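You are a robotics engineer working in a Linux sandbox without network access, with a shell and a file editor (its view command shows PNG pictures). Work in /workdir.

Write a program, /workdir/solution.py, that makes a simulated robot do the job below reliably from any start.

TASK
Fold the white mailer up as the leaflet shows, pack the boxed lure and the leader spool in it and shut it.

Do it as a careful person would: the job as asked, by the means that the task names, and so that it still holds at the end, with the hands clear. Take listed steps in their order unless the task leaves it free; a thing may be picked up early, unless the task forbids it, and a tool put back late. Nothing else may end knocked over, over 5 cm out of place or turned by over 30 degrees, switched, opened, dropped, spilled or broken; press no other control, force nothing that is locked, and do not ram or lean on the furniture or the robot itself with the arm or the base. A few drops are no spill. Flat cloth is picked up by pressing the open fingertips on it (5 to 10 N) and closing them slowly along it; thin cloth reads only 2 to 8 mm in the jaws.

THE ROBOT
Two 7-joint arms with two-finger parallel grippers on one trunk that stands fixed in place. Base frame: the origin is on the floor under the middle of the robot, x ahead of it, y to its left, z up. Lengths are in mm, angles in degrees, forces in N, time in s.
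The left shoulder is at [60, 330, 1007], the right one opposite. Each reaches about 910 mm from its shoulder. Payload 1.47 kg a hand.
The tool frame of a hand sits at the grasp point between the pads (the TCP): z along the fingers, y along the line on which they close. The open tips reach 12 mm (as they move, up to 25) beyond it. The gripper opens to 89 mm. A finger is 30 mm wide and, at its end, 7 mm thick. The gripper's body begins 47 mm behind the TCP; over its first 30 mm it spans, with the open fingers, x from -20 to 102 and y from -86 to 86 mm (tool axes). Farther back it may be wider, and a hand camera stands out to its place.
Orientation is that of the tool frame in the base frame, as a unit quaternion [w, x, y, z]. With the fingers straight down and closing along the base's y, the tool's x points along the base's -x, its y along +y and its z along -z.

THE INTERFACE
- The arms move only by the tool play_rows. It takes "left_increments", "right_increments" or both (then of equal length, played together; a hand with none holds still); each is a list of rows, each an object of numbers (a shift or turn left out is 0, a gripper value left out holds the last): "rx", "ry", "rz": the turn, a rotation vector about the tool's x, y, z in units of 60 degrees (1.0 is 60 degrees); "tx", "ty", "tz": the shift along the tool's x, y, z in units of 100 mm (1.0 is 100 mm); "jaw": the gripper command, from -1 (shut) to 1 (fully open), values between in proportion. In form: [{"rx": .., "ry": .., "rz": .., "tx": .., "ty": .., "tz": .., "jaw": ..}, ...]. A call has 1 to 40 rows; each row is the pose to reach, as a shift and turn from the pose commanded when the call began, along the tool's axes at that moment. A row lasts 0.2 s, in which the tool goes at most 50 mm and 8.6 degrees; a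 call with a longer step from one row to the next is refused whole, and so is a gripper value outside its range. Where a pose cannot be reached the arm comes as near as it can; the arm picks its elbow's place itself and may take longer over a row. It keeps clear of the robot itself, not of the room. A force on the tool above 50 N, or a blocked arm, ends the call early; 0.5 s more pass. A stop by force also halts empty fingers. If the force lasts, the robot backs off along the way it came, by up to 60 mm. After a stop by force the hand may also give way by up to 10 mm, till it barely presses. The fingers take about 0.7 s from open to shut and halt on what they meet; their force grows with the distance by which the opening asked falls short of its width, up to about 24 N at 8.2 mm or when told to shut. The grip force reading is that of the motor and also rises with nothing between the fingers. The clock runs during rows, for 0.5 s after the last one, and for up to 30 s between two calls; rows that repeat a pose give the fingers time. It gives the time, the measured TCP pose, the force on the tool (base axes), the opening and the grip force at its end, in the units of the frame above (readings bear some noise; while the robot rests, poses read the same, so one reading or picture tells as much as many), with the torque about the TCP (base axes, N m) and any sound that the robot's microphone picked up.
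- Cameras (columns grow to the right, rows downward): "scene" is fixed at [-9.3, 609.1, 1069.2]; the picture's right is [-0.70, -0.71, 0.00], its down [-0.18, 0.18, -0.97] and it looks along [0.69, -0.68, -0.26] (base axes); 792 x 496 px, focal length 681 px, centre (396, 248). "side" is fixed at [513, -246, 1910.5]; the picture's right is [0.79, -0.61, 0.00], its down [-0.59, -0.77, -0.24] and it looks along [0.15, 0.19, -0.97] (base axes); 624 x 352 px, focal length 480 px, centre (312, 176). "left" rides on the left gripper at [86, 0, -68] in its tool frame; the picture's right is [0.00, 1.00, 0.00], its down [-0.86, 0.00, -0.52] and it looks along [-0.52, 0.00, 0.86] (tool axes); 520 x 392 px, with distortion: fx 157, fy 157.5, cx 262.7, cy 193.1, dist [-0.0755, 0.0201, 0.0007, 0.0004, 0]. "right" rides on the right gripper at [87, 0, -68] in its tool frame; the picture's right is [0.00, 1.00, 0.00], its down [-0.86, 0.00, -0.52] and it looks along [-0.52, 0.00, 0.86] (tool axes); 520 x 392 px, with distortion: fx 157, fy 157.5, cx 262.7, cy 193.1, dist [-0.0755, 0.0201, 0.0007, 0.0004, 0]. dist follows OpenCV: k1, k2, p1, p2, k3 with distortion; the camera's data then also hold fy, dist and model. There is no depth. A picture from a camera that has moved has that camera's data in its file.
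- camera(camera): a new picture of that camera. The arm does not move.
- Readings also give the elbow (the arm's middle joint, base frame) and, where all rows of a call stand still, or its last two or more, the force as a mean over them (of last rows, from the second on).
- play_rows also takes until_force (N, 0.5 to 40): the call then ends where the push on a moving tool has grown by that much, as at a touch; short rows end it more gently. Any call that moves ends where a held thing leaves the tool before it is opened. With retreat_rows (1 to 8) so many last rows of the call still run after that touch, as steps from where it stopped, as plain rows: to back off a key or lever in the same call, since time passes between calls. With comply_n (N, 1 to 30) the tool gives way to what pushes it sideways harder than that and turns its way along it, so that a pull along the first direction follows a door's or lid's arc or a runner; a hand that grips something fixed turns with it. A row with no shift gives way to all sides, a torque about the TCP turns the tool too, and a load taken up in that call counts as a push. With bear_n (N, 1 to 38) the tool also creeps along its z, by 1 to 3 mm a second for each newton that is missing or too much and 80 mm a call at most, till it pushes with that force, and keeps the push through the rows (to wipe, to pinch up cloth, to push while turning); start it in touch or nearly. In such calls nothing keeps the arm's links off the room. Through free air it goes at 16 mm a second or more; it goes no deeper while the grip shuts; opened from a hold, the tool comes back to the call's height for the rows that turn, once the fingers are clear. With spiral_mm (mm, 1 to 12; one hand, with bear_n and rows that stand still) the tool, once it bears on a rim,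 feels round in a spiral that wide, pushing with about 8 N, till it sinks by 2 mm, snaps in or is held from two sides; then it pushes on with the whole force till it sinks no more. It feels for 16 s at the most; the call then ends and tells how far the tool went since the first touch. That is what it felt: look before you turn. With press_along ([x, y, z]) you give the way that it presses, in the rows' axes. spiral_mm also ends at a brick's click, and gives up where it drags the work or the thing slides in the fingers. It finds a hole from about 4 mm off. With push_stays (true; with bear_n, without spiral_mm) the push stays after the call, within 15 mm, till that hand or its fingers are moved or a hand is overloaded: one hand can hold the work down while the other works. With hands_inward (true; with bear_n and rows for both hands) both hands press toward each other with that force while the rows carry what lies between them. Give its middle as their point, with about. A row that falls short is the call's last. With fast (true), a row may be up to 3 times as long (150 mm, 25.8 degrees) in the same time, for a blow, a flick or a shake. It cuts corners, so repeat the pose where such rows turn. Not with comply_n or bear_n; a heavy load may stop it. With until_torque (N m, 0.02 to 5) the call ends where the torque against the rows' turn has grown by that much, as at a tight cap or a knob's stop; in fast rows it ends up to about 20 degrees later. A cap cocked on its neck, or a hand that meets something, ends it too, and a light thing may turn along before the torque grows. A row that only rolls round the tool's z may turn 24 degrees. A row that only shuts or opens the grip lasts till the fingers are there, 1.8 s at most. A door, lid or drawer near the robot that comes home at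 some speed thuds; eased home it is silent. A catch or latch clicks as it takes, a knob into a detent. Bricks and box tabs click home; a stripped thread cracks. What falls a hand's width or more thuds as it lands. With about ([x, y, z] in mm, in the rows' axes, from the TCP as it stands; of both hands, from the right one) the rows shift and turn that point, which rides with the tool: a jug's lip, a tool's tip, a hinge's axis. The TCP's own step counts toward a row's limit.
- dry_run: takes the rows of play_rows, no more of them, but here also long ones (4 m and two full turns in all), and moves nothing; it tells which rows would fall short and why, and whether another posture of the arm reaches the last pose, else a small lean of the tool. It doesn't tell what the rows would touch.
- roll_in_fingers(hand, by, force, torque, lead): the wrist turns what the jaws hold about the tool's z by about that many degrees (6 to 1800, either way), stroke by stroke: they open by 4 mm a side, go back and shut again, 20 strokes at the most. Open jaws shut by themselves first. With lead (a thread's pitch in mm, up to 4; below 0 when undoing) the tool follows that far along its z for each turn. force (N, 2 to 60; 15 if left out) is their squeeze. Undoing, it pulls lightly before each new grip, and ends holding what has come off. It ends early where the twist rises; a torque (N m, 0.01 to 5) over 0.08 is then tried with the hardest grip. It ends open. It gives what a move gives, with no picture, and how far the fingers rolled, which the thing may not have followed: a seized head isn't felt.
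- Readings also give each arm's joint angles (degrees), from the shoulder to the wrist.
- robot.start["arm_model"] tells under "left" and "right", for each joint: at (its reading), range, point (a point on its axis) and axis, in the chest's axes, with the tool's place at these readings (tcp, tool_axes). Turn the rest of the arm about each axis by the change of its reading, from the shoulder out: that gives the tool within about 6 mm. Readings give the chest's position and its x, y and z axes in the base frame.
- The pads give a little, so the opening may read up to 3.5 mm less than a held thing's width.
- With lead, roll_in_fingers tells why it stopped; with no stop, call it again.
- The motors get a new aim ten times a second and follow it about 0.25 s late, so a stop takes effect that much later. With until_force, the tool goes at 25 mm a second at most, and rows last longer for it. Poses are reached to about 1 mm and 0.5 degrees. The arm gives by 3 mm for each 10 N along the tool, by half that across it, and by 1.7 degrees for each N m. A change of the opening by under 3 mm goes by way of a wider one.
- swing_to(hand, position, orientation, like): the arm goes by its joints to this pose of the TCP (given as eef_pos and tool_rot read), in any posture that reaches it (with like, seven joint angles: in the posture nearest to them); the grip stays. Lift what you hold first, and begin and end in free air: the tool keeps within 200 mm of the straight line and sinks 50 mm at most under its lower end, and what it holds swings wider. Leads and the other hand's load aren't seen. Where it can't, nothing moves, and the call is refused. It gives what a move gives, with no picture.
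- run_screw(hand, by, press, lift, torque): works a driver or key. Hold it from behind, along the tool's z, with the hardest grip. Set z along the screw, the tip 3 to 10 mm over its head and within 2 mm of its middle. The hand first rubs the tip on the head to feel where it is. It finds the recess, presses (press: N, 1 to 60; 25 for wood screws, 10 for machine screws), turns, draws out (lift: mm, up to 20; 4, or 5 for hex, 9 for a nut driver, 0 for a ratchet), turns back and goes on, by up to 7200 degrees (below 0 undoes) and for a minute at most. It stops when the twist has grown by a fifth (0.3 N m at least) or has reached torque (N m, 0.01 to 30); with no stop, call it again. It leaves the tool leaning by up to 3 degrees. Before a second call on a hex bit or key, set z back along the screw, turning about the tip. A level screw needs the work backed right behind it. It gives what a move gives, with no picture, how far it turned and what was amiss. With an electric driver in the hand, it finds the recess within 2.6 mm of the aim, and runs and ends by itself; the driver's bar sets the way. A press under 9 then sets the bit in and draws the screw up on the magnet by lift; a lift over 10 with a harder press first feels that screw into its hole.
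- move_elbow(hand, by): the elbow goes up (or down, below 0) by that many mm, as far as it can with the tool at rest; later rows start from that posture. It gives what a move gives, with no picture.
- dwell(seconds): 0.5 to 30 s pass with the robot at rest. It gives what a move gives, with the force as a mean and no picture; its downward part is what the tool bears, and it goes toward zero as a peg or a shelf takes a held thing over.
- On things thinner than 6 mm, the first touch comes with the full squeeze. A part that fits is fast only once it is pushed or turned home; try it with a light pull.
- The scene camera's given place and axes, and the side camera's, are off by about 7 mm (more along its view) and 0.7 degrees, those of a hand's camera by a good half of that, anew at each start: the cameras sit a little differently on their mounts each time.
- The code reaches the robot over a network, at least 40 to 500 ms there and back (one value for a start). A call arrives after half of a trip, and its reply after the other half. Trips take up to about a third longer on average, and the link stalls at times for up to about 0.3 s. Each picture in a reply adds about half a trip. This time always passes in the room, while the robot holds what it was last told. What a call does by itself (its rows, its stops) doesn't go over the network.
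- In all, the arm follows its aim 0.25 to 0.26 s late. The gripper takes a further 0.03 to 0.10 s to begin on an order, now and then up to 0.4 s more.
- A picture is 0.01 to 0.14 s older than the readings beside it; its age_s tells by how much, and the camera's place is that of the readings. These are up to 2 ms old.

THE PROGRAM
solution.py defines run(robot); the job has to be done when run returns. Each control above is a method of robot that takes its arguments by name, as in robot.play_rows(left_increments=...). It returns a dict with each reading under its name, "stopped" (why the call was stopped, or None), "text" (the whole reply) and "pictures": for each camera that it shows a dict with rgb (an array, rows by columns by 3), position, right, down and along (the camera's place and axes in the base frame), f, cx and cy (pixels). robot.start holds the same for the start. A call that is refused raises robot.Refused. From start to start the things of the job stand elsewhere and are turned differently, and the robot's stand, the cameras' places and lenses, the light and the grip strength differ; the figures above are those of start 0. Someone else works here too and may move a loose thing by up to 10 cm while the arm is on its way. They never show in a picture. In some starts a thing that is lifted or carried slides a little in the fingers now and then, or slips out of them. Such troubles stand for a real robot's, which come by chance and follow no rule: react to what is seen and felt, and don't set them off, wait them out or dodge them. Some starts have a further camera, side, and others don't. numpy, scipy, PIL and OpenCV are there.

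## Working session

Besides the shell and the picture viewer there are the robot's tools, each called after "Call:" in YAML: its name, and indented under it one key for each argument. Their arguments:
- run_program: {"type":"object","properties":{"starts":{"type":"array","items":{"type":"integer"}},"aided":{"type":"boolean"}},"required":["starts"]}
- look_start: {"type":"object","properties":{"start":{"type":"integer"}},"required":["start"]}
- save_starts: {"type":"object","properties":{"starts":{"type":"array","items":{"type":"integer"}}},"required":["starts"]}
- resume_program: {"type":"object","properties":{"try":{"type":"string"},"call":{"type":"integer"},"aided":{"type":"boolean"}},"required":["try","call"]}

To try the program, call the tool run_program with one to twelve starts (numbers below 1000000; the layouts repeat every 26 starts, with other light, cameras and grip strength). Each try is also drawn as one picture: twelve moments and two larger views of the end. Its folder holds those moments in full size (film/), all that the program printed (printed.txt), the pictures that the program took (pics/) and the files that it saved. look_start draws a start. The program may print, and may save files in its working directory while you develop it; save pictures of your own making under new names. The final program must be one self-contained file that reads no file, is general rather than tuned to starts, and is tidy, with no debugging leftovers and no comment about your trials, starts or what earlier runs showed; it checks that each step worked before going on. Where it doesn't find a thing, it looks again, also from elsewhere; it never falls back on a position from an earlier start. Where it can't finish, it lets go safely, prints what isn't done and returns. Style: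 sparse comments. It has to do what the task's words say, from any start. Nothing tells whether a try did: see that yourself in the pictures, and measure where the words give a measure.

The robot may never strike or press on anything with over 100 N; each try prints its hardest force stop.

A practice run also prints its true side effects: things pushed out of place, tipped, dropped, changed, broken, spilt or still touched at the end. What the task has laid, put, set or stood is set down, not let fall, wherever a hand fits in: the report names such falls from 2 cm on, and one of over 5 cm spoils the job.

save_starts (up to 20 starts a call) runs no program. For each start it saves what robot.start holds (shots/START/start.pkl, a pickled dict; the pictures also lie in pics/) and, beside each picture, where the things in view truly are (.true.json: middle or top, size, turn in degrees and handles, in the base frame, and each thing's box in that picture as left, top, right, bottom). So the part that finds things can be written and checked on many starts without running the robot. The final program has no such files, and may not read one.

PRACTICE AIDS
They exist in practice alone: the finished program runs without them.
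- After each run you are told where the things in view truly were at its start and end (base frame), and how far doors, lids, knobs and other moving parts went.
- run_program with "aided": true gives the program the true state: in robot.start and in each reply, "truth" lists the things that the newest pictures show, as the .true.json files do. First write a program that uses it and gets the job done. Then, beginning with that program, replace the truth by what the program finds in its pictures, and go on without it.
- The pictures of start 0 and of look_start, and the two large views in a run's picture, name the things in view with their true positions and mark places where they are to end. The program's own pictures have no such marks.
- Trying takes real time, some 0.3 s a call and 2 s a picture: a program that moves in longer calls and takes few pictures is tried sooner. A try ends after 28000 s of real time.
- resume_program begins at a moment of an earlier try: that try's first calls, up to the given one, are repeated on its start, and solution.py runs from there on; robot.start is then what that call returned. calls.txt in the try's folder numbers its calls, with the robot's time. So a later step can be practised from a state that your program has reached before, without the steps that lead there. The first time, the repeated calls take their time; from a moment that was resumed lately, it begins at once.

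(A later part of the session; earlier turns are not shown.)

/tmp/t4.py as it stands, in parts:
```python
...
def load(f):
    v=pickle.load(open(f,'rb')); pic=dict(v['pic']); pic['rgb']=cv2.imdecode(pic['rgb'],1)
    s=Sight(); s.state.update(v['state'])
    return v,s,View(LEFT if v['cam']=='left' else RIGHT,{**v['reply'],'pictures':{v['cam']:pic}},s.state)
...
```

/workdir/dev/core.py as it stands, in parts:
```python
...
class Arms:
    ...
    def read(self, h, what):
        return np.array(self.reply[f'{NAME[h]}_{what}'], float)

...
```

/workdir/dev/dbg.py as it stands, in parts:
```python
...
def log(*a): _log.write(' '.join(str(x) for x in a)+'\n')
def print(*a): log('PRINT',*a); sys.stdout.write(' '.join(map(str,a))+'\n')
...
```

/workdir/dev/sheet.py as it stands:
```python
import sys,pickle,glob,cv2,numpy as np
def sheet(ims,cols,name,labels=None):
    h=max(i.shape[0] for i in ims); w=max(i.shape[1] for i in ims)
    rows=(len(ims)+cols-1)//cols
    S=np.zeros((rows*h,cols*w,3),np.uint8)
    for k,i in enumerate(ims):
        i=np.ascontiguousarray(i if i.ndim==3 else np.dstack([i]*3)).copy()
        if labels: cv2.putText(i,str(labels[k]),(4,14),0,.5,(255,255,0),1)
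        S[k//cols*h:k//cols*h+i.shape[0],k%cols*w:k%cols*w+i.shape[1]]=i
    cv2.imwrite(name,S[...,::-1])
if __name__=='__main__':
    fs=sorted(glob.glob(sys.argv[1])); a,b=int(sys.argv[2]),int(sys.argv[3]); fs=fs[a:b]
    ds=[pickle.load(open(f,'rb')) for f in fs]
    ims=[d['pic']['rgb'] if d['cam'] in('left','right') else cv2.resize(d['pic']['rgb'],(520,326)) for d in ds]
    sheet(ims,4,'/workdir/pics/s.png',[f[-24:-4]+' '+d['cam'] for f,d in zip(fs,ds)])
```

```bash
cd /workdir; cp final_065.py solution.py; for s in 272 273 274 275 276 277 278; do echo == $s; grep -E "^X|PRINT" runs/068_start$s/log.txt | grep -v "patch.*None" | cut -c1-150; done
```

```text
== 272
X  front done; overreach 9.5
X  back broken; overreach 4.5
X 0 DROP boxed lure 45 -> [-12.7  36.8  42.3] yaw 90 tilt 35
X  patch  lure l [-3. 37.] [31. 47.] true [-12.4  36.6  42.3] yaw 90 tilt 35
X  patch  lure l [-17.  16.] [29. 30.] true [-12.4  36.6  42.3] yaw 90 tilt 35
X  nudged l [-3. 66.] [  0. -37.] -> [-11.4  27.6  12.3] yaw 90 tilt 0
X  patch  lure l [-11.  27.] [23. 53.] true [-11.8  28.3  12.3] yaw 90 tilt 0
X  patch  lure l [-11.   7.] [15. 35.] true [-11.8  28.3  12.3] yaw 90 tilt 0
X  rub l [-10.6  62.7  21.3] [-10.6  36.   15.7]
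X  nudged l [-11.  62.] [  0. -27.] -> [-11.    1.3  12.3] yaw 90 tilt 0
X  patch  lure l [-9.  4.] [23. 54.] true [-10.2   1.   12.3] yaw 90 tilt 0
X  patch  lure l [-10.  -7.] [22. 51.] true [-10.2   1.   12.3] yaw 90 tilt 0
X  patch  lure l [32.  3.] [24. 55.] true [32.6  1.3 12.3] yaw 90 tilt 0
X  patch  lure l [33. -9.] [21. 49.] true [32.6  1.3 12.3] yaw 90 tilt 0
X 0 DROP leader spool 65 -> [-22.6 -19.5  11.3] yaw -152 tilt 180
X  patch spool r [-22. -20.] [30. 30.] true [-22.3 -20.8  11.3] yaw -152 tilt 180
X  patch spool r [-21. -19.] [31. 31.] true [-22.3 -20.8  11.3] yaw -152 tilt 180
X  patch  lure r [31.  0.] [23. 54.] true [32.8 -0.  12.3] yaw 90 tilt 0
X  patch  lure r [31.  5.] [19. 51.] true [32.8 -0.  12.3] yaw 90 tilt 0
X  shut True 60.0
PRINT The mailer is folded, packed and shut.
== 273
X  front done; overreach 10.0
X  SHIFTED; overreach 68.5
X  back broken; overreach -0.3
X 1 DROP boxed lure 38 -> [ 93.5 311.    9.2] yaw -121 tilt 0
X  patch  lure l [-11.   3.] [23. 57.] true [-10.3   3.5  12.2] yaw -90 tilt 0
X  patch  lure l [-11.  -6.] [23. 54.] true [-10.3   3.5  12.2] yaw -90 tilt 0
X  patch  lure l [34.  3.] [24. 57.] true [34.8  3.1 12.2] yaw -91 tilt 0
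X  patch  lure l [33. -5.] [21. 53.] true [34.8  3.1 12.2] yaw -91 tilt 0
X 1 DROP leader spool 75 -> [-20.9 -30.2  11.2] yaw 0 tilt 180
X  patch spool r [-22. -33.] [30. 29.] true [-21.8 -33.3  11.2] yaw 0 tilt 180
X  patch spool r [-23. -26.] [31. 26.] true [-21.8 -33.3  11.2] yaw 0 tilt 180
X  patch  lure r [33.  1.] [23. 57.] true [33.2  0.6 12.2] yaw -91 tilt 0
X  patch  lure r [33.  6.] [21. 52.] true [33.2  0.6 12.2] yaw -91 tilt 0
X  shut True 59.2
PRINT The mailer is folded, packed and shut.
== 274
X  front done; overreach 4.0
X  back broken; overreach -1.1
X 2 DROP boxed lure 55 -> [-12.2  49.   45.2] yaw -90 tilt 40
X  patch  lure l [ 0. 52.] [34. 48.] true [-11.8  51.   45.2] yaw -90 tilt 40
X  patch  lure l [-14.  30.] [28. 24.] true [-11.8  51.   45.2] yaw -90 tilt 40
X  nudged l [ 0. 68.] [  0. -52.] -> [-12.   32.   12.2] yaw -90 tilt 0
X  patch  lure l [-11.  29.] [23. 55.] true [-11.6  29.6  12.2] yaw -90 tilt 0
X  patch  lure l [-13.  12.] [21. 38.] true [-11.6  29.6  12.2] yaw -90 tilt 0
X  rub l [-9.4 68.4 21.2] [-9.  39.3 15.9]
X  nudged l [-11.  66.] [  0. -29.] -> [-9.8  1.6 12.2] yaw -90 tilt 0
X  patch  lure l [-11.   0.] [23. 56.] true [-10.1   1.6  12.2] yaw -90 tilt 0
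X  patch  lure l [-12.  -8.] [22. 54.] true [-10.1   1.6  12.2] yaw -90 tilt 0
X  patch  lure l [34.  0.] [24. 56.] true [34.6 -0.7 12.2] yaw -90 tilt 0
X  patch  lure l [33. -5.] [19. 51.] true [34.6 -0.7 12.2] yaw -90 tilt 0
X 2 DROP leader spool 83 -> [-23.8 -37.   11.2] yaw 69 tilt 180
X  patch spool r [-24. -38.] [30. 30.] true [-24.  -39.3  11.2] yaw 69 tilt 180
X  patch spool r [-24. -28.] [32. 22.] true [-24.  -39.3  11.2] yaw 69 tilt 180
X  rub r [-23.   51.2  20. ] [-20.5  14.1  14.9]
X  nudged r [-24.  50.] [  2. -38.] -> [-19.4  -1.4  11.2] yaw 69 tilt 180
X  patch spool r [-20.  -1.] [30. 31.] true [-19.2  -1.   11.2] yaw 69 tilt 180
X  patch spool r [-20.   1.] [30. 33.] true [-19.2  -1.   11.2] yaw 69 tilt 180
X  patch  lure r [33. -2.] [25. 56.] true [34.7 -2.2 12.2] yaw -90 tilt 0
X  patch  lure r [34.  8.] [22. 52.] true [34.7 -2.2 12.2] yaw -90 tilt 0
X  shut True 59.8
PRINT The mailer is folded, packed and shut.
== 275
X  front done; overreach 7.6
X  back broken; overreach 2.0
X 3 DROP boxed lure 65 -> [-13.3  59.9  50.4] yaw -90 tilt 47
X  patch  lure l [ 0. 67.] [34. 45.] true [-12.5  63.1  50.4] yaw -90 tilt 47
X  patch  lure l [-19.  35.] [31. 17.] true [-12.5  63.1  50.4] yaw -90 tilt 47
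X  nudged l [ 0. 68.] [  0. -67.] -> [-14.4  30.1  12.4] yaw -90 tilt 0
X  patch  lure l [-13.  29.] [23. 55.] true [-14.4  29.3  12.4] yaw -90 tilt 0
X  patch  lure l [-14.  12.] [22. 38.] true [-14.4  29.3  12.4] yaw -90 tilt 0
X  rub l [-13.9  66.7  21.5] [-13.4  37.1  15.9]
X  nudged l [-13.  66.] [  0. -29.] -> [-12.2   1.3  12.4] yaw -91 tilt 0
X  patch  lure l [-12.   1.] [22. 57.] true [-12.9   0.8  12.4] yaw -91 tilt 0
X  patch  lure l [-13.  -8.] [23. 54.] true [-12.9   0.8  12.4] yaw -91 tilt 0
X  patch  lure l [33.  1.] [23. 57.] true [33.4  1.7 12.4] yaw -90 tilt 0
X  patch  lure l [32. -5.] [22. 53.] true [33.4  1.7 12.4] yaw -90 tilt 0
X 3 DROP leader spool 55 -> [-20.6 -53.7  11.4] yaw 43 tilt 0
X  patch spool r [-20. -56.] [30. 28.] true [-20.7 -56.7  11.4] yaw 43 tilt 0
X  patch spool r [-21. -37.] [27. 11.] true [-20.7 -56.7  11.4] yaw 43 tilt 0
X  rub r [-19.3  66.8  20.1] [-20.6   9.3  13.2]
X  nudged r [-20.  66.] [  0. -56.] -> [-18.8  -2.7  11.4] yaw 43 tilt 0
X  patch spool r [-19.  -1.] [29. 31.] true [-18.7  -2.2  11.4] yaw 43 tilt 0
X  patch spool r [-18.   0.] [30. 32.] true [-18.7  -2.2  11.4] yaw 43 tilt 0
X  patch  lure r [31. -1.] [23. 55.] true [32.9 -1.3 12.4] yaw -91 tilt 0
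X  patch  lure r [33.  6.] [23. 56.] true [32.9 -1.3 12.4] yaw -91 tilt 0
X  shut True 59.5
PRINT The mailer is folded, packed and shut.
== 276
X  front done; overreach 8.2
X  SHIFTED; overreach 62.8
X  back broken; overreach -4.5
PRINT Stopped: left hand out of reach, approached as far as the arm can: row 5 (row 5: joint 6 at its end (1 is at the shoulder); short by 11.0 mm and
== 277
X  front done; overreach 8.1
X  back broken; overreach 4.8
X 5 DROP boxed lure 145 -> [-12.4 148.    9.1] yaw -89 tilt 0
X  patch  lure l [-12. 138.] [22. 42.] true [-12.3 150.7   9.1] yaw -89 tilt 0
X  patch  lure l [-13. 147.] [23. 53.] true [-12.3 150.7   9.1] yaw -89 tilt 0
X  rub l [-11.5 115.5  18.1] [-10.8 170.9  13. ]
X  nudged l [-12.  115.2] [ 0. 55.] -> [-11.  206.7   9.1] yaw -88 tilt 0
X  patch  lure l [-10. 162.] [20. 14.] true [-11.1 207.1   9.1] yaw -88 tilt 0
X  patch  lure l [-12. 177.] [22. 23.] true [-11.1 207.1   9.1] yaw -88 tilt 0
X 5 DROP boxed lure 85 -> [-13.3  70.8  56.1] yaw -90 tilt 62
X  patch  lure l [ 1. 77.] [35. 33.] true [-13.7  72.6  56.1] yaw -90 tilt 62
X  patch  lure l [-19.  24.] [31. 22.] true [-13.7  72.6  56.1] yaw -90 tilt 62
X  nudged l [ 1. 68.] [  0. -77.] -> [-14.   31.6  12.1] yaw -90 tilt 0
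X  patch  lure l [-15.  28.] [23. 54.] true [-13.9  29.   12.1] yaw -90 tilt 0
X  patch  lure l [-17.  12.] [21. 38.] true [-13.9  29.   12.1] yaw -90 tilt 0
X  rub l [-14.8  65.4  20.9] [-12.4  36.5  16.3]
X  nudged l [-15.  64.] [  2. -28.] -> [-12.1   1.   12.1] yaw -90 tilt 0
X  patch  lure l [-14.   2.] [22. 56.] true [-12.3   0.5  12.1] yaw -90 tilt 0
X  patch  lure l [-13.  -5.] [21. 51.] true [-12.3   0.5  12.1] yaw -90 tilt 0
X  patch  lure l [35.  2.] [23. 56.] true [35.4  1.7 12.1] yaw -90 tilt 0
X  patch  lure l [33. -5.] [19. 53.] true [35.4  1.7 12.1] yaw -90 tilt 0
X 5 DROP leader spool 108 -> [ -19.6 -161.5    8.1] yaw -89 tilt 180
X  patch spool r [ -18. -152.] [34. 20.] true [ -20.2 -163.8    8.1] yaw -89 tilt 180
X  patch spool r [ -22. -166.] [30. 34.] true [ -20.2 -163.8    8.1] yaw -89 tilt 180
X 5 DROP leader spool 70 -> [ -23.3 -169.2    8.1] yaw -44 tilt 180
X  patch spool r [ -24. -156.] [28. 16.] true [ -23.  -170.9    8.1] yaw -44 tilt 180
X  patch spool r [ -24. -170.] [30. 30.] true [ -23.  -170.9    8.1] yaw -44 tilt 180
X  patch spool r [-26.  -1.] [30. 31.] true [-26.   -1.5  11.1] yaw -4 tilt 180
X  patch spool r [-28.   1.] [30. 33.] true [-26.   -1.5  11.1] yaw -4 tilt 180
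X  patch  lure r [33.  7.] [25. 63.] true [35.4 -0.1 12.1] yaw -90 tilt 0
X  patch  lure r [31.  8.] [21. 52.] true [35.4 -0.1 12.1] yaw -90 tilt 0
X  rub l [14.  54.9 20.5] [14.1 48.1 16.1]
X  nudged l [14. 52.] [ 0. -7.] -> [-25.7  -1.2  11.1] yaw -4 tilt 180
X  patch  lure r [34. -1.] [24. 57.] true [36.7 -1.6 12.1] yaw -89 tilt 0
X  patch  lure r [33.  9.] [21. 53.] true [36.7 -1.6 12.1] yaw -89 tilt 0
X  shut False 70.1
X  shut False 70.0
X  shut False 69.7
X  shut True 59.8
PRINT The mailer is folded, packed and shut.
== 278
X  front done; overreach 4.2
X  back broken; overreach -1.0
X 6 DROP boxed lure 130 -> [-12.7 132.9  42.1] yaw -91 tilt 39
X  patch  lure l [ -5. 130.] [31. 46.] true [-12.9 133.5  42.1] yaw -91 tilt 39
X  patch  lure l [-17. 113.] [29. 71.] true [-12.9 133.5  42.1] yaw -91 tilt 39
X  nudged l [ -5.  115.2] [ 0. 55.] -> [-13.1 148.5   9.1] yaw -90 tilt 0
X  patch  lure l [-13. 137.] [23. 41.] true [-12.  152.1   9.1] yaw -90 tilt 0
X  patch  lure l [-13. 148.] [23. 52.] true [-12.  152.1   9.1] yaw -90 tilt 0
X  rub l [-12.1 114.4  18. ] [-11.7 169.4  13.2]
X  nudged l [-13.  115.2] [ 0. 55.] -> [-10.7 205.1   9.1] yaw -90 tilt 0
X  patch  lure l [-11. 159.] [23. 13.] true [-10.5 204.6   9.1] yaw -90 tilt 0
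X  patch  lure l [-11. 176.] [23. 24.] true [-10.5 204.6   9.1] yaw -90 tilt 0
X 6 DROP boxed lure 50 -> [-13.2  43.5  44.1] yaw -90 tilt 37
X  patch  lure l [-4. 46.] [32. 48.] true [-12.   45.1  44.1] yaw -90 tilt 37
X  patch  lure l [-17.  26.] [29. 26.] true [-12.   45.1  44.1] yaw -90 tilt 37
X  nudged l [-4. 68.] [  0. -46.] -> [-11.8  30.1  12.1] yaw -91 tilt 0
X  patch  lure l [-12.  27.] [24. 55.] true [-11.   28.5  12.1] yaw -91 tilt 0
X  patch  lure l [-12.  12.] [22. 40.] true [-11.   28.5  12.1] yaw -91 tilt 0
X  rub l [-11.6  63.6  21.1] [-11.1  35.9  15.5]
X  nudged l [-12.  64.] [  0. -27.] -> [-8.6  2.5 12.1] yaw -90 tilt 0
X  patch  lure l [-11.   2.] [23. 56.] true [-9.5  2.2 12.1] yaw -90 tilt 0
X  patch  lure l [-11.  -5.] [23. 53.] true [-9.5  2.2 12.1] yaw -90 tilt 0
X  patch  lure l [33.  1.] [25. 57.] true [34.9  1.2 12.1] yaw -91 tilt 0
X  patch  lure l [32. -7.] [22. 55.] true [34.9  1.2 12.1] yaw -91 tilt 0
X 6 DROP leader spool 98 -> [ -18.5 -241.9    8.1] yaw 90 tilt 180
X  patch spool l [ -22. -193.] [18.  7.] true [ -19.1 -242.3    8.1] yaw 90 tilt 180
X 6 DROP leader spool 80 -> [-26.2 -67.6  30.1] yaw -178 tilt 90
X  patch spool r [-26. -64.] [28. 12.] true [-27.7 -68.9  30.1] yaw -178 tilt 90
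X  patch spool r [-33. -35.] [15. 13.] true [-27.7 -68.9  30.1] yaw -178 tilt 90
X  rub r [-25.6  58.1  56.3] [-25.   -2.1  -0.7]
X  nudged r [-26.  58.] [  4. -64.] -> [-25.2 -54.   11.1] yaw -135 tilt 0
X  patch spool r [-30. -53.] [34. 29.] true [-25.5 -54.   11.1] yaw -135 tilt 0
X  patch spool r [-26. -35.] [28. 13.] true [-25.5 -54.   11.1] yaw -135 tilt 0
X  rub r [-29.1  64.9  20. ] [-22.2  12.3  15.8]
X  nudged r [-30.  64.] [  8. -53.] -> [-16.7  -0.3  11.1] yaw -134 tilt 0
X  patch spool r [-17.  -1.] [29. 31.] true [-16.   -0.8  11.1] yaw -134 tilt 0
X  patch spool r [-16.   1.] [30. 31.] true [-16.   -0.8  11.1] yaw -134 tilt 0
X  patch  lure r [30.  1.] [24. 57.] true [33.9 -0.1 12.1] yaw -90 tilt 0
X  patch  lure r [30.  7.] [20. 55.] true [33.9 -0.1 12.1] yaw -90 tilt 0
X  shut True 59.4
PRINT The mailer is folded, packed and shut.
```

```bash
cd /workdir; tail -45 runs/068_start276/log.txt | cut -c1-200
```

```text
[160] _go:8<break_side l[ 0.5 -2.4  7.4]w3 r[ 0.2 -0.4  0.4]w46 ro=32
[161] _go:8<reach l[ 1.2 -0.8  7. ]w3 r[ 0.8 -0.4 -0.2]w89 M[593, 9, 742, 0, 1]
[162] LOOK r True 0.93 104 0.5s err [-0.1  3.2  0.1] [592.9  12.6  -0.2] ro=33/32 rt=27/26 ri=4/5 rfe=88/84
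[163] aside:4<reach l[ 0.9 -2.2  6.2]w3 r[1.  0.5 0. ]w49 ro=30
[165] _go:8<reach l[ 0.1 -0.6  5.2]w3 r[ 0.6 -0.5  0.7]w49
[166] _go:8<start_roll l[-0.2  1.   6.5]w3 r[ 0.1 -3.7 -0.6]w49 ro=90 rfe=90 rbe=90 B=82 M[593, 11, 742, 0, 0]
[167] _go:8<start_roll l[ 0.8 -0.   5.9]w3 r[-0.1 -0.9  0.6]w49 ri=8 rt=38
[168] _go:8<start_roll l[0.6 0.9 5.5]w3 r[ 0.5 -0.6  2. ]w54 ri=13 rt=55
[169] _go:8<start_roll l[-0.3  1.2  5.7]w3 r[0.7 0.3 1.9]w58 rt=68
[170] _go:8<start_roll l[0.2 1.1 6.1]w3 r[-0.1 -1.1  1.8]w58 rt=75
[171] _go:8<lock_side l[-0.2  1.1  5.7]w3 r[ 0.8 -2.5  2.6]w30 ri=63 rt=94 B=85
[172] _go:8<lock_side l[0.2 1.5 5.7]w3 r[-1.1 -1.9  3.4]w31 rt=96
[173] _go:8<lock_side l[-0.3  1.3  5.8]w3 r[ 1.2 -0.8 -1.4]w28 ri=66
[174] _go:8<lock_side l[-0.8  2.1  6.2]w3 r[ 1.1 -0.8 -2.6]w25 ri=77 rt=88
[175] _go:8<lock_side l[-1.   1.8  6.4]w3 r[ 0.9 -2.4 -2.8]w20 ri=93 rt=77
[176] _go:8<lock_side l[-0.1  1.4  5.7]w3 r[-0.2 -1.1 -2.6]w16 F=90 ri=100 rt=73
[177] _go:8<lock_side l[0.2 1.1 5.9]w3 r[-0.2 -2.1 -2.9]w10 ri=106 rt=74
[178] _go:8<lock_side l[0.5 1.4 5.8]w3 r[-0.4 -0.4 -3.1]w9
[179] _go:8<lock_side l[0.9 0.5 5.3]w3 r[-2.3 -3.2  4.1]w10
[180] _go:8<lock_side l[1.4 0.3 4.7]w3 r[-6.5 -4.8 13.2]w10
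  [181] heard click, click
[181] _go:8<lock_side l[1.6 0.9 4.2]w3 r[-6.1 -6.1 18.4]w10 ri=100 rt=80
[182] _go:8<lock_side l[0.3 0.9 5.2]w3 r[ 0.6  0.1 -0.5]w30
[183] _go:8<rise l[-1.4  0.6  4.9]w3 r[ 0.1 -0.6 -0.8]w35
[186] _go:8<reach l[-1.1 -0.5  4.7]w3 r[-0.1  0.1  0.8]w89
[187] LOOK r True 0.93 105 0.4s err [-0.   1.2  0. ] [592.   12.2   0. ] ro=88/90 rt=81/80 ri=98/99 rbe=77/90
[188] _go:8<let_go l[-0.6 -0.3  0. ]w45 M[591, 11, 741, 0, 0]
[189] _go:8<reach l[0.8 0.3 0.4]w89
[190] LOOK l True 0.97 188 0.4s err [-0.  -0.9 -0.1] [591.4  10.3  -0.1]
[191] _go:8<reach r[-0.5  0.1 -0.1]w45
[192] _go:8<reach r[-0.1  1.3  0.5]w38
[193] _go:8<on_front r[-2.5 -1.8  7.3]w3
[194] press:6<on_front r[-3.4 -1.1 10.6]w3
[195] press:6<on_front r[-1.4  0.2  9.6]w3
[196] LOOK l True 0.98 161 0.3s err [-0.9 -1.1 -0.2] [591.1  11.1  -0.2]
[197] _go:8<reach l[0.  0.2 0.7]w0 r[-0.3  0.5  9.2]w3
[198] _go:8<fold_ear l[-0.5  0.1  0.3]w0 r[-1.2 -0.2  8.9]w3 lbe=144
[199] _go:8<fold_ear l[1.8 0.5 0.2]w0 r[-1.2  0.8  8.5]w3 lbe=77
[200] _go:8<reach l[ 0.9 -0.4  0.7]w0 r[-1.3 -0.2  9. ]w3
[201] _go:8<fold_ear l[ 0.6  0.4 -0.1]w0 r[-0.5  0.2  8.4]w3 lfe=149
[202] _go:8<fold_ear l[ 0.6 -0.4  0.1]w0 r[-1.1 -0.2  8.4]w3 lfe=78
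  SHORT left hand out of reach, approached as far as the arm can: row 5 (row 5: joint 6 at its end (1 is at the shoulder); short
[203] _go:8<reach l[-0.3  0.3 -0.4]w89 r[-0.3  0.4  8.1]w3
[206] _go:8<let_go r[-0.8  0.5 -1.2]w45
PRINT Stopped: left hand out of reach, approached as far as the arm can: row 5 (row 5: joint 6 at its end (1 is at the shoulder); short by 11.0 mm and 0.0 degrees). Not done: fold the left side, pack 
```

```bash
cd /workdir; ls runs/068_start276 | head -50 | tr '\n' ' '; sed -n '195,206p' runs/068_start276/calls.txt | cut -c1-250; python - <<'E'
import pickle,glob,re,numpy as np
np.set_printoptions(precision=0,suppress=True,linewidth=200)
for d in sorted(glob.glob('runs/068_*'))+sorted(glob.glob('runs/067_*')):
    L=open(d+'/log.txt').read().split('\n')
    idx=[i for i,l in enumerate(L) if 'fold_ear' in l and 'lbe=14' in l]
    if not idx: continue
    b=[l for l in L[:idx[0]] if 'LOOK l' in l][-1]; a=[l for l in L[idx[0]:] if 'LOOK l' in l]
    o=[]
    for l in [b]+a[:1]:
        n=int(re.match(r'\[(\d+)',l)[1]); v=pickle.load(open(f'{d}/view_{n:03d}.pkl','rb'))
        o.append(np.array(v['reply']['left_joint angles']))
    print(d[5:],*o)
s=pickle.load(open('shots/0/start.pkl','rb')); print([j['range'] for j in s['arm_model']['left']['joints']] if 'joints' in s['arm_model']['left'] else s['arm_model']['left'].keys())
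E
```

```text
calls.txt film film.png log.txt pics printed.txt solution.py view_004.pkl view_005.pkl view_007.pkl view_008.pkl view_015.pkl view_022.pkl view_024.pkl view_025.pkl view_031.pkl view_032.pkl view_038.pkl view_039.pkl view_045.pkl view_046.pkl view_048.pkl view_049.pkl view_051.pkl view_052.pkl view_054.pkl view_055.pkl view_064.pkl view_074.pkl view_082.pkl view_088.pkl view_089.pkl view_095.pkl view_096.pkl view_105.pkl view_112.pkl view_121.pkl view_128.pkl view_131.pkl view_137.pkl view_142.pkl view_150.pkl view_162.pkl view_187.pkl view_190.pkl view_196.pkl 195 448.9 s play_rows
196 449.0 s camera
197 451.9 s play_rows
198 458.3 s play_rows
199 461.7 s play_rows
200 464.1 s play_rows
201 467.9 s play_rows
202 471.3 s play_rows
203 472.9 s play_rows
204 474.5 s play_rows
205 479.5 s swing_to
206 483.3 s play_rows
068_start272 [-3. 12. 14. 98. 10. 68. 97.] [-10.  13.  21.  98.   8.  68.  98.]
068_start273 [ 4. 13.  6. 97. 11. 69. 95.] [-8. 14. 20. 97.  8. 68. 98.]
068_start274 [-4. 12. 14. 99. 10. 68. 96.] [-12.  13.  24.  99.   7.  68.  99.]
068_start275 [-6. 12. 17. 98.  9. 68. 97.] [-13.  13.  24.  99.   7.  67.  98.]
068_start276 [ 0. 12. 10. 98. 10. 68. 96.]
068_start277 [-5. 12. 15. 99.  9. 68. 96.] [-11.  12.  22.  99.   8.  68.  98.]
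068_start278 [ -4.  11.  15. 100.  10.  67.  97.] [-10.  12.  22.  99.   8.  68.  98.]
068_start279 [-4. 12. 14. 98. 10. 68. 96.] [-10.  12.  22.  98.   8.  68.  98.]
068_start280 [-4. 13. 14. 98.  9. 68. 97.] [-13.  13.  25.  98.   7.  68.  99.]
068_start281 [-4. 12. 15. 98. 10. 68. 96.] [-12.  13.  24.  98.   7.  68.  98.]
068_start282 [ 3. 12.  7. 98. 11. 68. 95.] [-11.  13.  23.  98.   8.  68.  98.]
068_start283 [-4. 13. 14. 98.  9. 67. 97.] [-11.  13.  23.  99.   8.  67.  98.]
067_start273 [-4. 12. 14. 98. 10. 68. 97.] [-10.  13.  21.  98.   8.  68.  99.]
067_start274 [-3. 13. 13. 97.  9. 68. 97.] [-9. 14. 20. 97.  8. 68. 98.]
067_start276 [-4. 12. 15. 99. 10. 68. 97.] [-10.  12.  22.  98.   8.  68.  98.]
067_start277 [-3. 12. 14. 98.  9. 68. 98.] [-9. 12. 21. 99.  8. 67. 99.]
067_start278 [-4. 12. 15. 99. 10. 68. 96.] [-9. 14. 20. 97.  8. 68. 98.]
067_start279 [-5. 13. 16. 98.  9. 68. 98.] [-12.  13.  25.  99.   7.  67.  99.]
067_start280 [-5. 13. 15. 98.  9. 68. 96.] [-12.  13.  24.  98.   7.  68.  98.]
067_start281 [-3. 13. 14. 97.  9. 68. 96.] [-12.  13.  24.  98.   7.  68.  98.]
067_start282 [-5. 12. 16. 98.  9. 68. 97.] [-15.  13.  27.  99.   7.  67.  99.]
067_start283 [-4. 13. 15. 98.  9. 68. 97.] [-12.  13.  24.  98.   7.  68.  99.]
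dict_keys(['at', 'range', 'point', 'axis', 'slides', 'tcp', 'tool_axes'])
```

```bash
cd /workdir; for s in 279 280 281 282 283; do echo == $s; grep -E "^X|PRINT|item.*spool.*None" runs/068_start$s/log.txt | grep -v "patch.*None" | awk '/patch/{if(p){p=0;next};p=1;print;next}{p=0;print}' | cut -c1-130; done
```

```text
== 279
   item leader spool l False None true ([747.0, -217.0, 748.0], 36.0)
   item leader spool l False None true ([747.0, -217.0, 748.0], 36.0)
X  front done; overreach 2.8
X  SHIFTED; overreach 57.3
X  back broken; overreach 1.5
X 7 DROP boxed lure 115 -> [-11.6 117.2  49.2] yaw -90 tilt 51
X  patch  lure l [  2. 114.] [34. 42.] true [-11.1 117.9  49.2] yaw -90 tilt 51
X  nudged l [  2.  115.2] [ 0. 55.] -> [-11.4 148.9   9.2] yaw -90 tilt 0
X  patch  lure l [-11. 138.] [23. 40.] true [-11.1 151.8   9.2] yaw -90 tilt 0
X  rub l [-11.2 115.1  18.3] [-10.8 169.   11.7]
X  nudged l [-11.  115.2] [ 0. 55.] -> [ -8.3 203.8   9.2] yaw -89 tilt 0
X  patch  lure l [ -8. 160.] [22. 14.] true [ -8.5 203.6   9.2] yaw -89 tilt 0
X 7 DROP boxed lure 33 -> [-13.  227.6   9.2] yaw -90 tilt 0
X  patch  lure l [-13. 188.] [23. 12.] true [-12.5 228.3   9.2] yaw -90 tilt 0
X  patch  lure l [-13. -10.] [23. 54.] true [-12.2  -1.3  12.2] yaw -90 tilt 0
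X  patch  lure l [ 32. -10.] [22. 54.] true [32.9 -0.5 12.2] yaw -90 tilt 0
X 7 DROP leader spool 90 -> [ -20.7 -137.5   27.2] yaw 0 tilt 90
X  patch spool r [ -21. -127.] [29. 29.] true [ -21.8 -138.4   27.2] yaw 0 tilt 90
X  nudged r [-21.  115.2] [ 0. 55.] -> [ -21.9 -140.4   27.2] yaw 0 tilt 90
X  patch spool r [ -21. -130.] [31. 30.] true [ -21.2 -140.8   27.2] yaw 0 tilt 90
X  nudged r [-21.  115.2] [ 0. 55.] -> [ -21.2 -140.8   27.2] yaw 0 tilt 90
X  patch spool r [ -21. -141.] [29. 19.] true [ -21.2 -141.1   27.2] yaw 0 tilt 90
   item leader spool l False None true ([566.0, -131.0, 767.0], 0.0)
   item leader spool r False None true ([566.0, -131.0, 767.0], 0.0)
   item leader spool l False None true ([566.0, -131.0, 767.0], 0.0)
   item leader spool r False None true ([566.0, -131.0, 767.0], 0.0)
   item leader spool l False None true ([566.0, -131.0, 767.0], 0.0)
   item leader spool r False None true ([566.0, -131.0, 767.0], 0.0)
PRINT Stopped: the leader spool is not in sight. Not done: pack the leader spool, shut the lid.
== 280
   item leader spool l False None true ([702.0, -333.0, 748.0], 72.0)
X  front done; overreach 5.1
X  back broken; overreach 0.7
X 8 DROP boxed lure 100 -> [-13.4 195.1   9. ] yaw 90 tilt 180
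X  patch  lure l [-13. 159.] [21. 19.] true [-14.1 196.6   9. ] yaw 90 tilt 180
X 8 DROP boxed lure 22 -> [-12.6  21.7  12. ] yaw 90 tilt 180
X  patch  lure l [-11.  23.] [23. 55.] true [-12.   23.6  12. ] yaw 90 tilt 180
X  rub l [-10.9  60.2  21. ] [-10.7  37.   16.2]
X  nudged l [-11.  60.] [  0. -23.] -> [-10.8   2.7  12. ] yaw 90 tilt 180
X  patch  lure l [-11.   2.] [23. 56.] true [-11.6   2.2  12. ] yaw 90 tilt 180
X  patch  lure l [34.  4.] [24. 56.] true [33.2  3.2 12. ] yaw 89 tilt 180
X 8 DROP leader spool 30 -> [-20.8 -29.2  11. ] yaw 117 tilt 0
X  patch spool r [-22. -30.] [30. 30.] true [-21.5 -30.6  11. ] yaw 117 tilt 0
X  patch  lure r [32.  3.] [24. 57.] true [32.4  1.5 12. ] yaw 89 tilt 180
X  shut True 58.9
PRINT The mailer is folded, packed and shut.
== 281
   item leader spool l False None true ([736.0, -167.0, 748.0], 101.0)
   item leader spool l False None true ([736.0, -167.0, 748.0], 101.0)
   item leader spool r False None true ([736.0, -167.0, 748.0], 101.0)
X  front done; overreach 12.7
X  back broken; overreach 8.1
X 9 DROP boxed lure 90 -> [-13.5 177.9   9.3] yaw -90 tilt 0
X  patch  lure l [-12. 146.] [22. 22.] true [-12.7 179.9   9.3] yaw -90 tilt 0
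X 9 DROP boxed lure 70 -> [-12.4  64.   52.3] yaw -90 tilt 52
X  patch  lure l [-1. 71.] [35. 43.] true [-12.1  66.8  52.3] yaw -90 tilt 52
X  nudged l [-1. 68.] [  0. -71.] -> [-13.2  34.8  12.3] yaw -90 tilt 0
X  patch  lure l [-13.  29.] [23. 55.] true [-13.8  29.5  12.3] yaw -90 tilt 0
X  rub l [-12.8  66.2  21.4] [-12.7  37.4  16.6]
X  nudged l [-13.  66.] [  0. -29.] -> [-11.7   3.5  12.3] yaw -90 tilt 0
X  patch  lure l [-13.   3.] [23. 57.] true [-12.2   3.   12.3] yaw -90 tilt 0
X  patch  lure l [34.  2.] [24. 56.] true [33.9  1.9 12.3] yaw -91 tilt 0
X 9 DROP leader spool 135 -> [ -23.1 -135.4    8.3] yaw 140 tilt 0
X  patch spool r [ -23. -138.] [29. 28.] true [ -22.4 -139.     8.3] yaw 140 tilt 0
   item leader spool l False None true ([566.0, -115.0, 748.0], 140.0)
PRINT Stopped: the leader spool cannot be moved. Not done: pack the leader spool, shut the lid.
== 282
   item leader spool l False None true ([721.0, -222.0, 748.0], 112.0)
   item leader spool l False None true ([721.0, -222.0, 748.0], 112.0)
X  front done; overreach 7.7
X  SHIFTED; overreach 66.5
X  back broken; overreach 0.9
X 10 DROP boxed lure 160 -> [-13.3 156.9   9.4] yaw 90 tilt 0
X  patch  lure l [-13. 141.] [23. 39.] true [-13.3 158.2   9.4] yaw 90 tilt 0
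X  rub l [-13.1 114.9  18.3] [-13.4 172.1  12.6]
X  nudged l [-13.  115.2] [ 0. 55.] -> [-12.6 212.2   9.4] yaw 90 tilt 0
X  patch  lure l [-12. 166.] [22. 12.] true [-12.3 213.4   9.4] yaw 90 tilt 0
X 10 DROP boxed lure 60 -> [-12.9  50.5  46.4] yaw 89 tilt 41
X  patch  lure l [-3. 52.] [33. 46.] true [-12.9  51.   46.4] yaw 89 tilt 41
X  nudged l [-3. 68.] [  0. -52.] -> [-12.8  31.   12.4] yaw 90 tilt 0
X  patch  lure l [-12.  28.] [24. 54.] true [-12.3  28.6  12.4] yaw 90 tilt 0
X  rub l [-12.4  66.4  21.3] [-10.8  38.8  15.8]
X  nudged l [-12.  64.] [  0. -28.] -> [-11.1   2.7  12.4] yaw 88 tilt 0
X  patch  lure l [-9.  2.] [23. 56.] true [-10.4   2.1  12.4] yaw 88 tilt 0
X  patch  lure l [34.  2.] [26. 56.] true [34.4  2.  12.4] yaw 89 tilt 0
X 10 DROP leader spool 72 -> [-21.7 -31.7  11.4] yaw -152 tilt 180
X  patch spool r [-23. -34.] [29. 30.] true [-22.5 -33.8  11.4] yaw -152 tilt 180
X  patch  lure r [32.  5.] [24. 61.] true [32.9 -0.1 12.4] yaw 89 tilt 0
X  shut True 59.3
PRINT The mailer is folded, packed and shut.
== 283
   item leader spool l False None true ([652.0, -338.0, 748.0], 86.0)
X  front done; overreach 7.7
X  back broken; overreach 3.6
X 11 DROP boxed lure 122 -> [-12.9 121.9  46.2] yaw 90 tilt 46
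X  patch  lure l [ -1. 120.] [33. 46.] true [-11.9 123.8  46.2] yaw 90 tilt 46
X  nudged l [ -1.  115.2] [ 0. 55.] -> [-10.9 148.8   9.2] yaw 91 tilt 0
X  patch  lure l [-11. 135.] [23. 37.] true [-10.5 152.6   9.2] yaw 91 tilt 0
X  rub l [-10.8 116.   18.1] [-10.9 170.2  10.9]
X  nudged l [-11.  115.2] [ 0. 55.] -> [ -8.2 204.6   9.2] yaw 92 tilt 0
X  patch  lure l [ -8. 157.] [22. 11.] true [ -8.7 203.5   9.2] yaw 92 tilt 0
X 11 DROP boxed lure 42 -> [-12.4  35.7  42.2] yaw 91 tilt 34
X  patch  lure l [-2. 38.] [32. 48.] true [-10.8  37.8  42.2] yaw 91 tilt 34
X  nudged l [-2. 68.] [  0. -38.] -> [-10.9  27.8  12.2] yaw 91 tilt 0
X  patch  lure l [-11.  27.] [23. 55.] true [-11.   27.9  12.2] yaw 91 tilt 0
X  rub l [-11.6  64.2  21.3] [-11.5  36.9  16. ]
X  nudged l [-11.  64.] [  0. -27.] -> [-9.2  1.9 12.2] yaw 90 tilt 0
X  patch  lure l [-9.  1.] [23. 57.] true [-9.4  1.7 12.2] yaw 90 tilt 0
X  patch  lure l [32.  0.] [24. 56.] true [32.7  0.1 12.2] yaw 90 tilt 0
X 11 DROP leader spool 113 -> [ -21.2 -208.8    8.2] yaw -126 tilt 180
X  patch spool r [ -23. -190.] [27. 10.] true [ -22.9 -210.8    8.2] yaw -126 tilt 180
   item leader spool l False None true ([571.0, -203.0, 748.0], -126.0)
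   item leader spool r False None true ([571.0, -203.0, 748.0], -126.0)
   item leader spool l False None true ([571.0, -203.0, 748.0], -126.0)
   item leader spool r False None true ([567.0, -300.0, 748.0], -126.0)
   item leader spool l False None true ([567.0, -300.0, 748.0], -126.0)
   item leader spool r False None true ([567.0, -300.0, 748.0], -126.0)
   item leader spool l False None true ([567.0, -300.0, 748.0], -126.0)
   item leader spool r False None true ([567.0, -300.0, 748.0], -126.0)
   item leader spool l False None true ([567.0, -300.0, 748.0], -126.0)
   item leader spool r False None true ([567.0, -300.0, 748.0], -126.0)
PRINT Stopped: the leader spool is not in sight. Not done: pack the leader spool, shut the lid.
```

```bash
cd /workdir/dev; cat kin.py; cat vt.py | head -40; python - <<'E'
import pickle
s=pickle.load(open('../shots/0/start.pkl','rb')); print(s['arm_model']['left']['range'])
E
grep -l "SHORT" ../runs/0[56]*/log.txt | wc -l;  grep -H -A1 "SHORT" ../runs/06*/log.txt | cut -c1-190 | head -30; grep -n "item leader" ../runs/068_start283/log.txt | tail -16 | cut -c1-120; ls ../runs/068_start283/view_* | tail -16 | tr '\n' ' '
```

```text
import numpy as np, pickle
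from scipy.spatial.transform import Rotation as Rot
def rv(a,t):
    K=np.array([[0,-a[2],a[1]],[a[2],0,-a[0]],[-a[1],a[0],0]]); return np.eye(3)+np.sin(t)*K+(1-np.cos(t))*K@K
class Kin:
    def __init__(s,start,h):
        m=start['arm_model'][h]; s.at=np.radians(m['at']); s.lim=np.radians(m['range'])
        C=np.array(start['chest axes']).T; c=np.array(start['chest position'])
        s.p=np.array(m['point'])@C.T+c; s.a=np.array(m['axis'])@C.T; s.a/=np.linalg.norm(s.a,axis=1)[:,None]
        s.t=C@np.array(m['tcp'])+c; s.R=C@np.array(m['tool_axes']).T; s.q=np.radians(start[h+'_joint angles']); s.sg=1 if h=='left' else -1
    def fk(s,q):
        R=np.eye(3); t=np.zeros(3); P=[];A=[]
        for i in range(7):
            P.append(R@s.p[i]+t); A.append(R@s.a[i]); Ri=rv(s.a[i],q[i]-s.at[i]); t=t+R@(s.p[i]-Ri@s.p[i]); R=R@Ri
        return R@s.t+t,R@s.R,np.array(P),np.array(A)
    def ik(s,p,R,q=None,n=30):
        q=(s.q if q is None else q).copy(); mid=s.lim.mean(1); half=(s.lim[:,1]-s.lim[:,0])/2
        for it in range(n):
            pc,Rc,P,A=s.fk(q); e=np.r_[(p-pc)/300,Rot.from_matrix(R@Rc.T).as_rotvec()]
            if it>2 and np.abs(e).max()<3e-4: break
            J=np.r_[np.cross(A,pc-P).T/300,A.T]; Ji=J.T@np.linalg.inv(J@J.T+1e-3*np.eye(6))
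            d=Ji@e; st=((q<=s.lim[:,0]+1e-6)&(d<0))|((q>=s.lim[:,1]-1e-6)&(d>0))
            if st.any(): J[:,st]=0; Ji=J.T@np.linalg.inv(J@J.T+1e-4*np.eye(6))
            g=-((q-mid)/half)**5*.1; g[2]-=.15*q[2]
            dq=Ji@e+((np.eye(7)-Ji@J)@g if it<3 else 0); dq*=min(1,.3/np.abs(dq).max())
            q=np.clip(q+dq,s.lim[:,0],s.lim[:,1])
        pc,Rc,P,A=s.fk(q)
        return q,np.linalg.norm(pc-p),np.degrees(Rot.from_matrix(R@Rc.T).magnitude()),P
    def ik6(s,p,R,q=None):
        q=(s.q if q is None else q).copy(); q[2]=0; k=[0,1,3,4,5,6]
        for it in range(60):
            pc,Rc,P,A=s.fk(q); e=np.r_[(p-pc)/300,Rot.from_matrix(R@Rc.T).as_rotvec()]
            if np.abs(e).max()<3e-4: break
            J=np.r_[np.cross(A,pc-P).T/300,A.T][:,k]; dq=J.T@np.linalg.solve(J@J.T+3e-4*np.eye(6),e); q[k]+=dq*min(1,.3/np.abs(dq).max())
        return q,np.linalg.norm(pc-p),np.degrees(Rot.from_matrix(R@Rc.T).magnitude()),P
if __name__=='__main__':
    st=pickle.load(open('../shots/0/start.pkl','rb')); K=Kin(st,'left')
    R0=np.diag([1.,-1,-1])
    def O(l,az): return Rot.from_rotvec(np.radians([-l[1],l[0],0])).as_matrix()@Rot.from_euler('z',az,degrees=True).as_matrix()@R0
    for l in ((0,0),(5,0),(5,15),(5,25),(5,35),(-20,0),(-40,0)):
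        o=[]
        for y in (-100,0,60,120,200):
            q=np.radians([20,0,0,120,0,70,60.]); best=None
            for x in range(550,1000,5):
                q,ep,er,P=K.ik(np.array([x,y,760.]),O(l,90),q)
                if ep>1 or er>.5: break
                best=x,int(np.degrees(q[3]))
            o.append((y,best))
        print(l,o)
"""offline helpers: load dumped views with precise truth"""
import glob,pickle,numpy as np,cv2
from sheet import sheet
np.set_printoptions(precision=1,suppress=True,linewidth=200)
TN={'front wall':'front','back wall':'back','lid':'lid','tuck flap':'tuck'}
SH={'front':'F','back':'B','lid':'L','tuck':'T'}
for _s in ('left','right'):
    for _k,_v,_a in (('front ear','front ear','fe'),('back ear','back ear','be'),('outer wall','outer','o'),('wall top','top','t'),('inner wall','inner','i'),('lid wing','wing','w')):
        TN[_s+' '+_k]=_s+' '+_v; SH[_s+' '+_v]=_s[0]+_a
for _f in ('core','model','see'): exec(open(f'/workdir/dev/{_f}.py').read())
HAND={'left':1,'right':-1}
def load(f):
    d=pickle.load(open(f,'rb')); d['f']=f; d['n']=int(f[-7:-4]); d['id']=f.split('/')[-2][9:]+':'+f[-7:-4]
    if d['pic']['rgb'].ndim<3: d['pic']['rgb']=cv2.imdecode(d['pic']['rgb'],1)
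    return d
def files(run): return sorted(glob.glob(f'/workdir/runs/{run}/view_*.pkl'))
def views(run): return [load(f) for f in files(run)]
def get(run,n): return load(glob.glob(f'/workdir/runs/{run}/view_{n:03d}.pkl')[0])
def sight(d):
    S=Sight(); S.state.update(d['state'])
    if d['bare'] is not None: S.bare=np.float32(np.unpackbits(d['bare']).reshape(MAP_SIZE))
    return S
def mkview(d,S): return View(HAND[d['cam']],{**d['reply'],'pictures':{d['cam']:d['pic']}},S.state)
def draw(S,v,k=0,z=2,crop=None):
    v.aim(S.state)
    im=cv2.resize(np.uint8(np.clip(v.rgb*(.65+.35*v.clear[...,None]),0,255)),None,fx=z,fy=z,interpolation=cv2.INTER_CUBIC)
    c,_=cv2.findContours(np.uint8(cv2.resize(v.clear,None,fx=z,fy=z)>.5),cv2.RETR_LIST,cv2.CHAIN_APPROX_NONE); cv2.drawContours(im,c,-1,(255,0,255),1)
    P=lambda uv:np.int32(((uv+.5)*z-.5)*16)
    al=[]
    for R,t,c in zip(*placed(S.state),CORNERS): uv=v.project(c@R.T+t); al.append(uv); cv2.polylines(im,[P(uv)],True,(0,120,255),1,cv2.LINE_AA,4)
    if hasattr(S,'dbg') and k is not None:
        E,r,_=S.dbg; o=sum(len(e[0]) for e in E[:k])
        for uv,e in zip(E[k][2],r[o:]): cv2.circle(im,tuple(P(uv)),20,(0,255,0) if abs(e)<1 else (255,0,0),-1,cv2.LINE_AA,4)
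    if crop:
        al=np.clip(np.vstack(al),0,[520,392]); m=(al.min(0)+al.max(0))/2*z
        x0=int(np.clip(m[0]-crop[0]/2,0,im.shape[1]-crop[0])); y0=int(np.clip(m[1]-crop[1]/2,0,im.shape[0]-crop[1])); im=im[y0:y0+crop[1],x0:x0+crop[0]]
    return im
PARTS=pickle.load(open('/workdir/dev/parts.pkl','rb'))
def truth(d):
    m=d['T']['white mailer']; A=[np.zeros(2)];B=[m['centre'][:2]]; F=folded(d['ang'])
[[-175.0, 175.0], [-116.0, 118.0], [-175.0, 175.0], [-3.0, 181.0], [-175.0, 175.0], [-95.0, 178.0], [-175.0, 175.0]]
5
../runs/062_start263/log.txt:  SHORT left hand out of reach, approached as far as the arm can: row 8 (row 8: the arm is stretched; short by 4.0 mm and 0.0 de
../runs/062_start263/log.txt-PRINT backing off: left hand out of reach, approached as far as the arm can: row 8 (row 8: the arm is stretched; short by 4.0 mm and 0.0 degrees)
--
../runs/067_start272/log.txt:  SHORT left hand out of reach, approached as far as the arm can: row 7 (row 7: the arm is stretched; short by 6.0 mm and 0.0 de
../runs/067_start272/log.txt-[104] _go:8<reach l[-1.  -0.3 -0.1]w72 r[-2.7 -1.2 20.1]w52
--
../runs/067_start272/log.txt:  SHORT left hand out of reach, approached as far as the arm can: row 7 (row 7: the arm is stretched; short by 5.0 mm and 0.0 de
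../runs/067_start272/log.txt-[121] _go:8<reach l[ 0.9  0.  -0.5]w72 r[-3.2 -2.  19.5]w52
--
../runs/067_start272/log.txt:  SHORT left hand out of reach, approached as far as the arm can: row 7 (row 7: the arm is stretched; short by 6.0 mm and 0.0 de
../runs/067_start272/log.txt-[138] _go:8<reach l[-0.3 -0.2  0.4]w72 r[-5.6 -2.  21.5]w51
--
../runs/067_start272/log.txt:  SHORT left hand out of reach, approached as far as the arm can: row 7 (row 7: the arm is stretched; short by 6.0 mm and 0.0 de
../runs/067_start272/log.txt-[155] _go:8<reach l[ 0.8  0.  -0.1]w72 r[-3.3 -2.6 20.1]w52
--
../runs/067_start275/log.txt:  SHORT left hand out of reach, approached as far as the arm can: row 8 (row 8: the arm is stretched; short by 33.0 mm and 3.0 d
../runs/067_start275/log.txt-[82] _go:8<reach l[ 0.3  0.4 -0.2]w70 r[-2.7 -1.7 19.9]w52
--
../runs/067_start275/log.txt:  SHORT left hand out of reach, approached as far as the arm can: row 8 (row 8: the arm is stretched; short by 31.0 mm and 3.0 d
../runs/067_start275/log.txt-[99] _go:8<reach l[-0.1 -0.3  0.1]w70 r[-2.8 -2.1 20. ]w52
--
../runs/067_start275/log.txt:  SHORT left hand out of reach, approached as far as the arm can: row 8 (row 8: the arm is stretched; short by 34.0 mm and 3.0 d
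../runs/067_start275/log.txt-[116] _go:8<reach l[-0.1 -0.6  0.8]w70 r[-5.2 -2.4 22.3]w52
--
../runs/067_start275/log.txt:  SHORT left hand out of reach, approached as far as the arm can: row 8 (row 8: the arm is stretched; short by 33.0 mm and 3.0 d
../runs/067_start275/log.txt-[133] _go:8<reach l[0.6 0.2 0.3]w70 r[-4.3 -0.7 20.1]w51
--
../runs/068_start276/log.txt:  SHORT left hand out of reach, approached as far as the arm can: row 5 (row 5: joint 6 at its end (1 is at the shoulder); short
../runs/068_start276/log.txt-[203] _go:8<reach l[-0.3  0.3 -0.4]w89 r[-0.3  0.4  8.1]w3
14:   item leader spool r False [ 646. -338.] 0 true ([652.0, -338.0, 748.0], 86.0)
15:   item leader spool l False None true ([652.0, -338.0, 748.0], 86.0)
16:   item leader spool r False [ 655. -337.] 0 true ([652.0, -338.0, 748.0], 86.0)
349:   item leader spool r False [ 652. -337.] 0 true ([652.0, -338.0, 748.0], 86.0)
364:   item leader spool l False None true ([571.0, -203.0, 748.0], -126.0)
365:   item leader spool r False None true ([571.0, -203.0, 748.0], -126.0)
366:   item leader spool l False None true ([571.0, -203.0, 748.0], -126.0)
367:   item leader spool r False [ 565. -208.] 0 true ([571.0, -203.0, 748.0], -126.0)
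370:   item leader spool r False [ 568. -206.] 0 true ([571.0, -203.0, 748.0], -126.0)
378:   item leader spool r False None true ([567.0, -300.0, 748.0], -126.0)
380:   item leader spool l False None true ([567.0, -300.0, 748.0], -126.0)
381:   item leader spool r False None true ([567.0, -300.0, 748.0], -126.0)
382:   item leader spool l False None true ([567.0, -300.0, 748.0], -126.0)
383:   item leader spool r False None true ([567.0, -300.0, 748.0], -126.0)
384:   item leader spool l False None true ([567.0, -300.0, 748.0], -126.0)
385:   item leader spool r False None true ([567.0, -300.0, 748.0], -126.0)
../runs/068_start283/view_346.pkl ../runs/068_start283/view_350.pkl ../runs/068_start283/view_358.pkl ../runs/068_start283/view_360.pkl ../runs/068_start283/view_362.pkl ../runs/068_start283/view_363.pkl ../runs/068_start283/view_365.pkl ../runs/068_start283/view_366.pkl ../runs/068_start283/view_368.pkl ../runs/068_start283/view_375.pkl ../runs/068_start283/view_380.pkl ../runs/068_start283/view_381.pkl ../runs/068_start283/view_383.pkl ../runs/068_start283/view_384.pkl ../runs/068_start283/view_386.pkl ../runs/068_start283/view_387.pkl 
```

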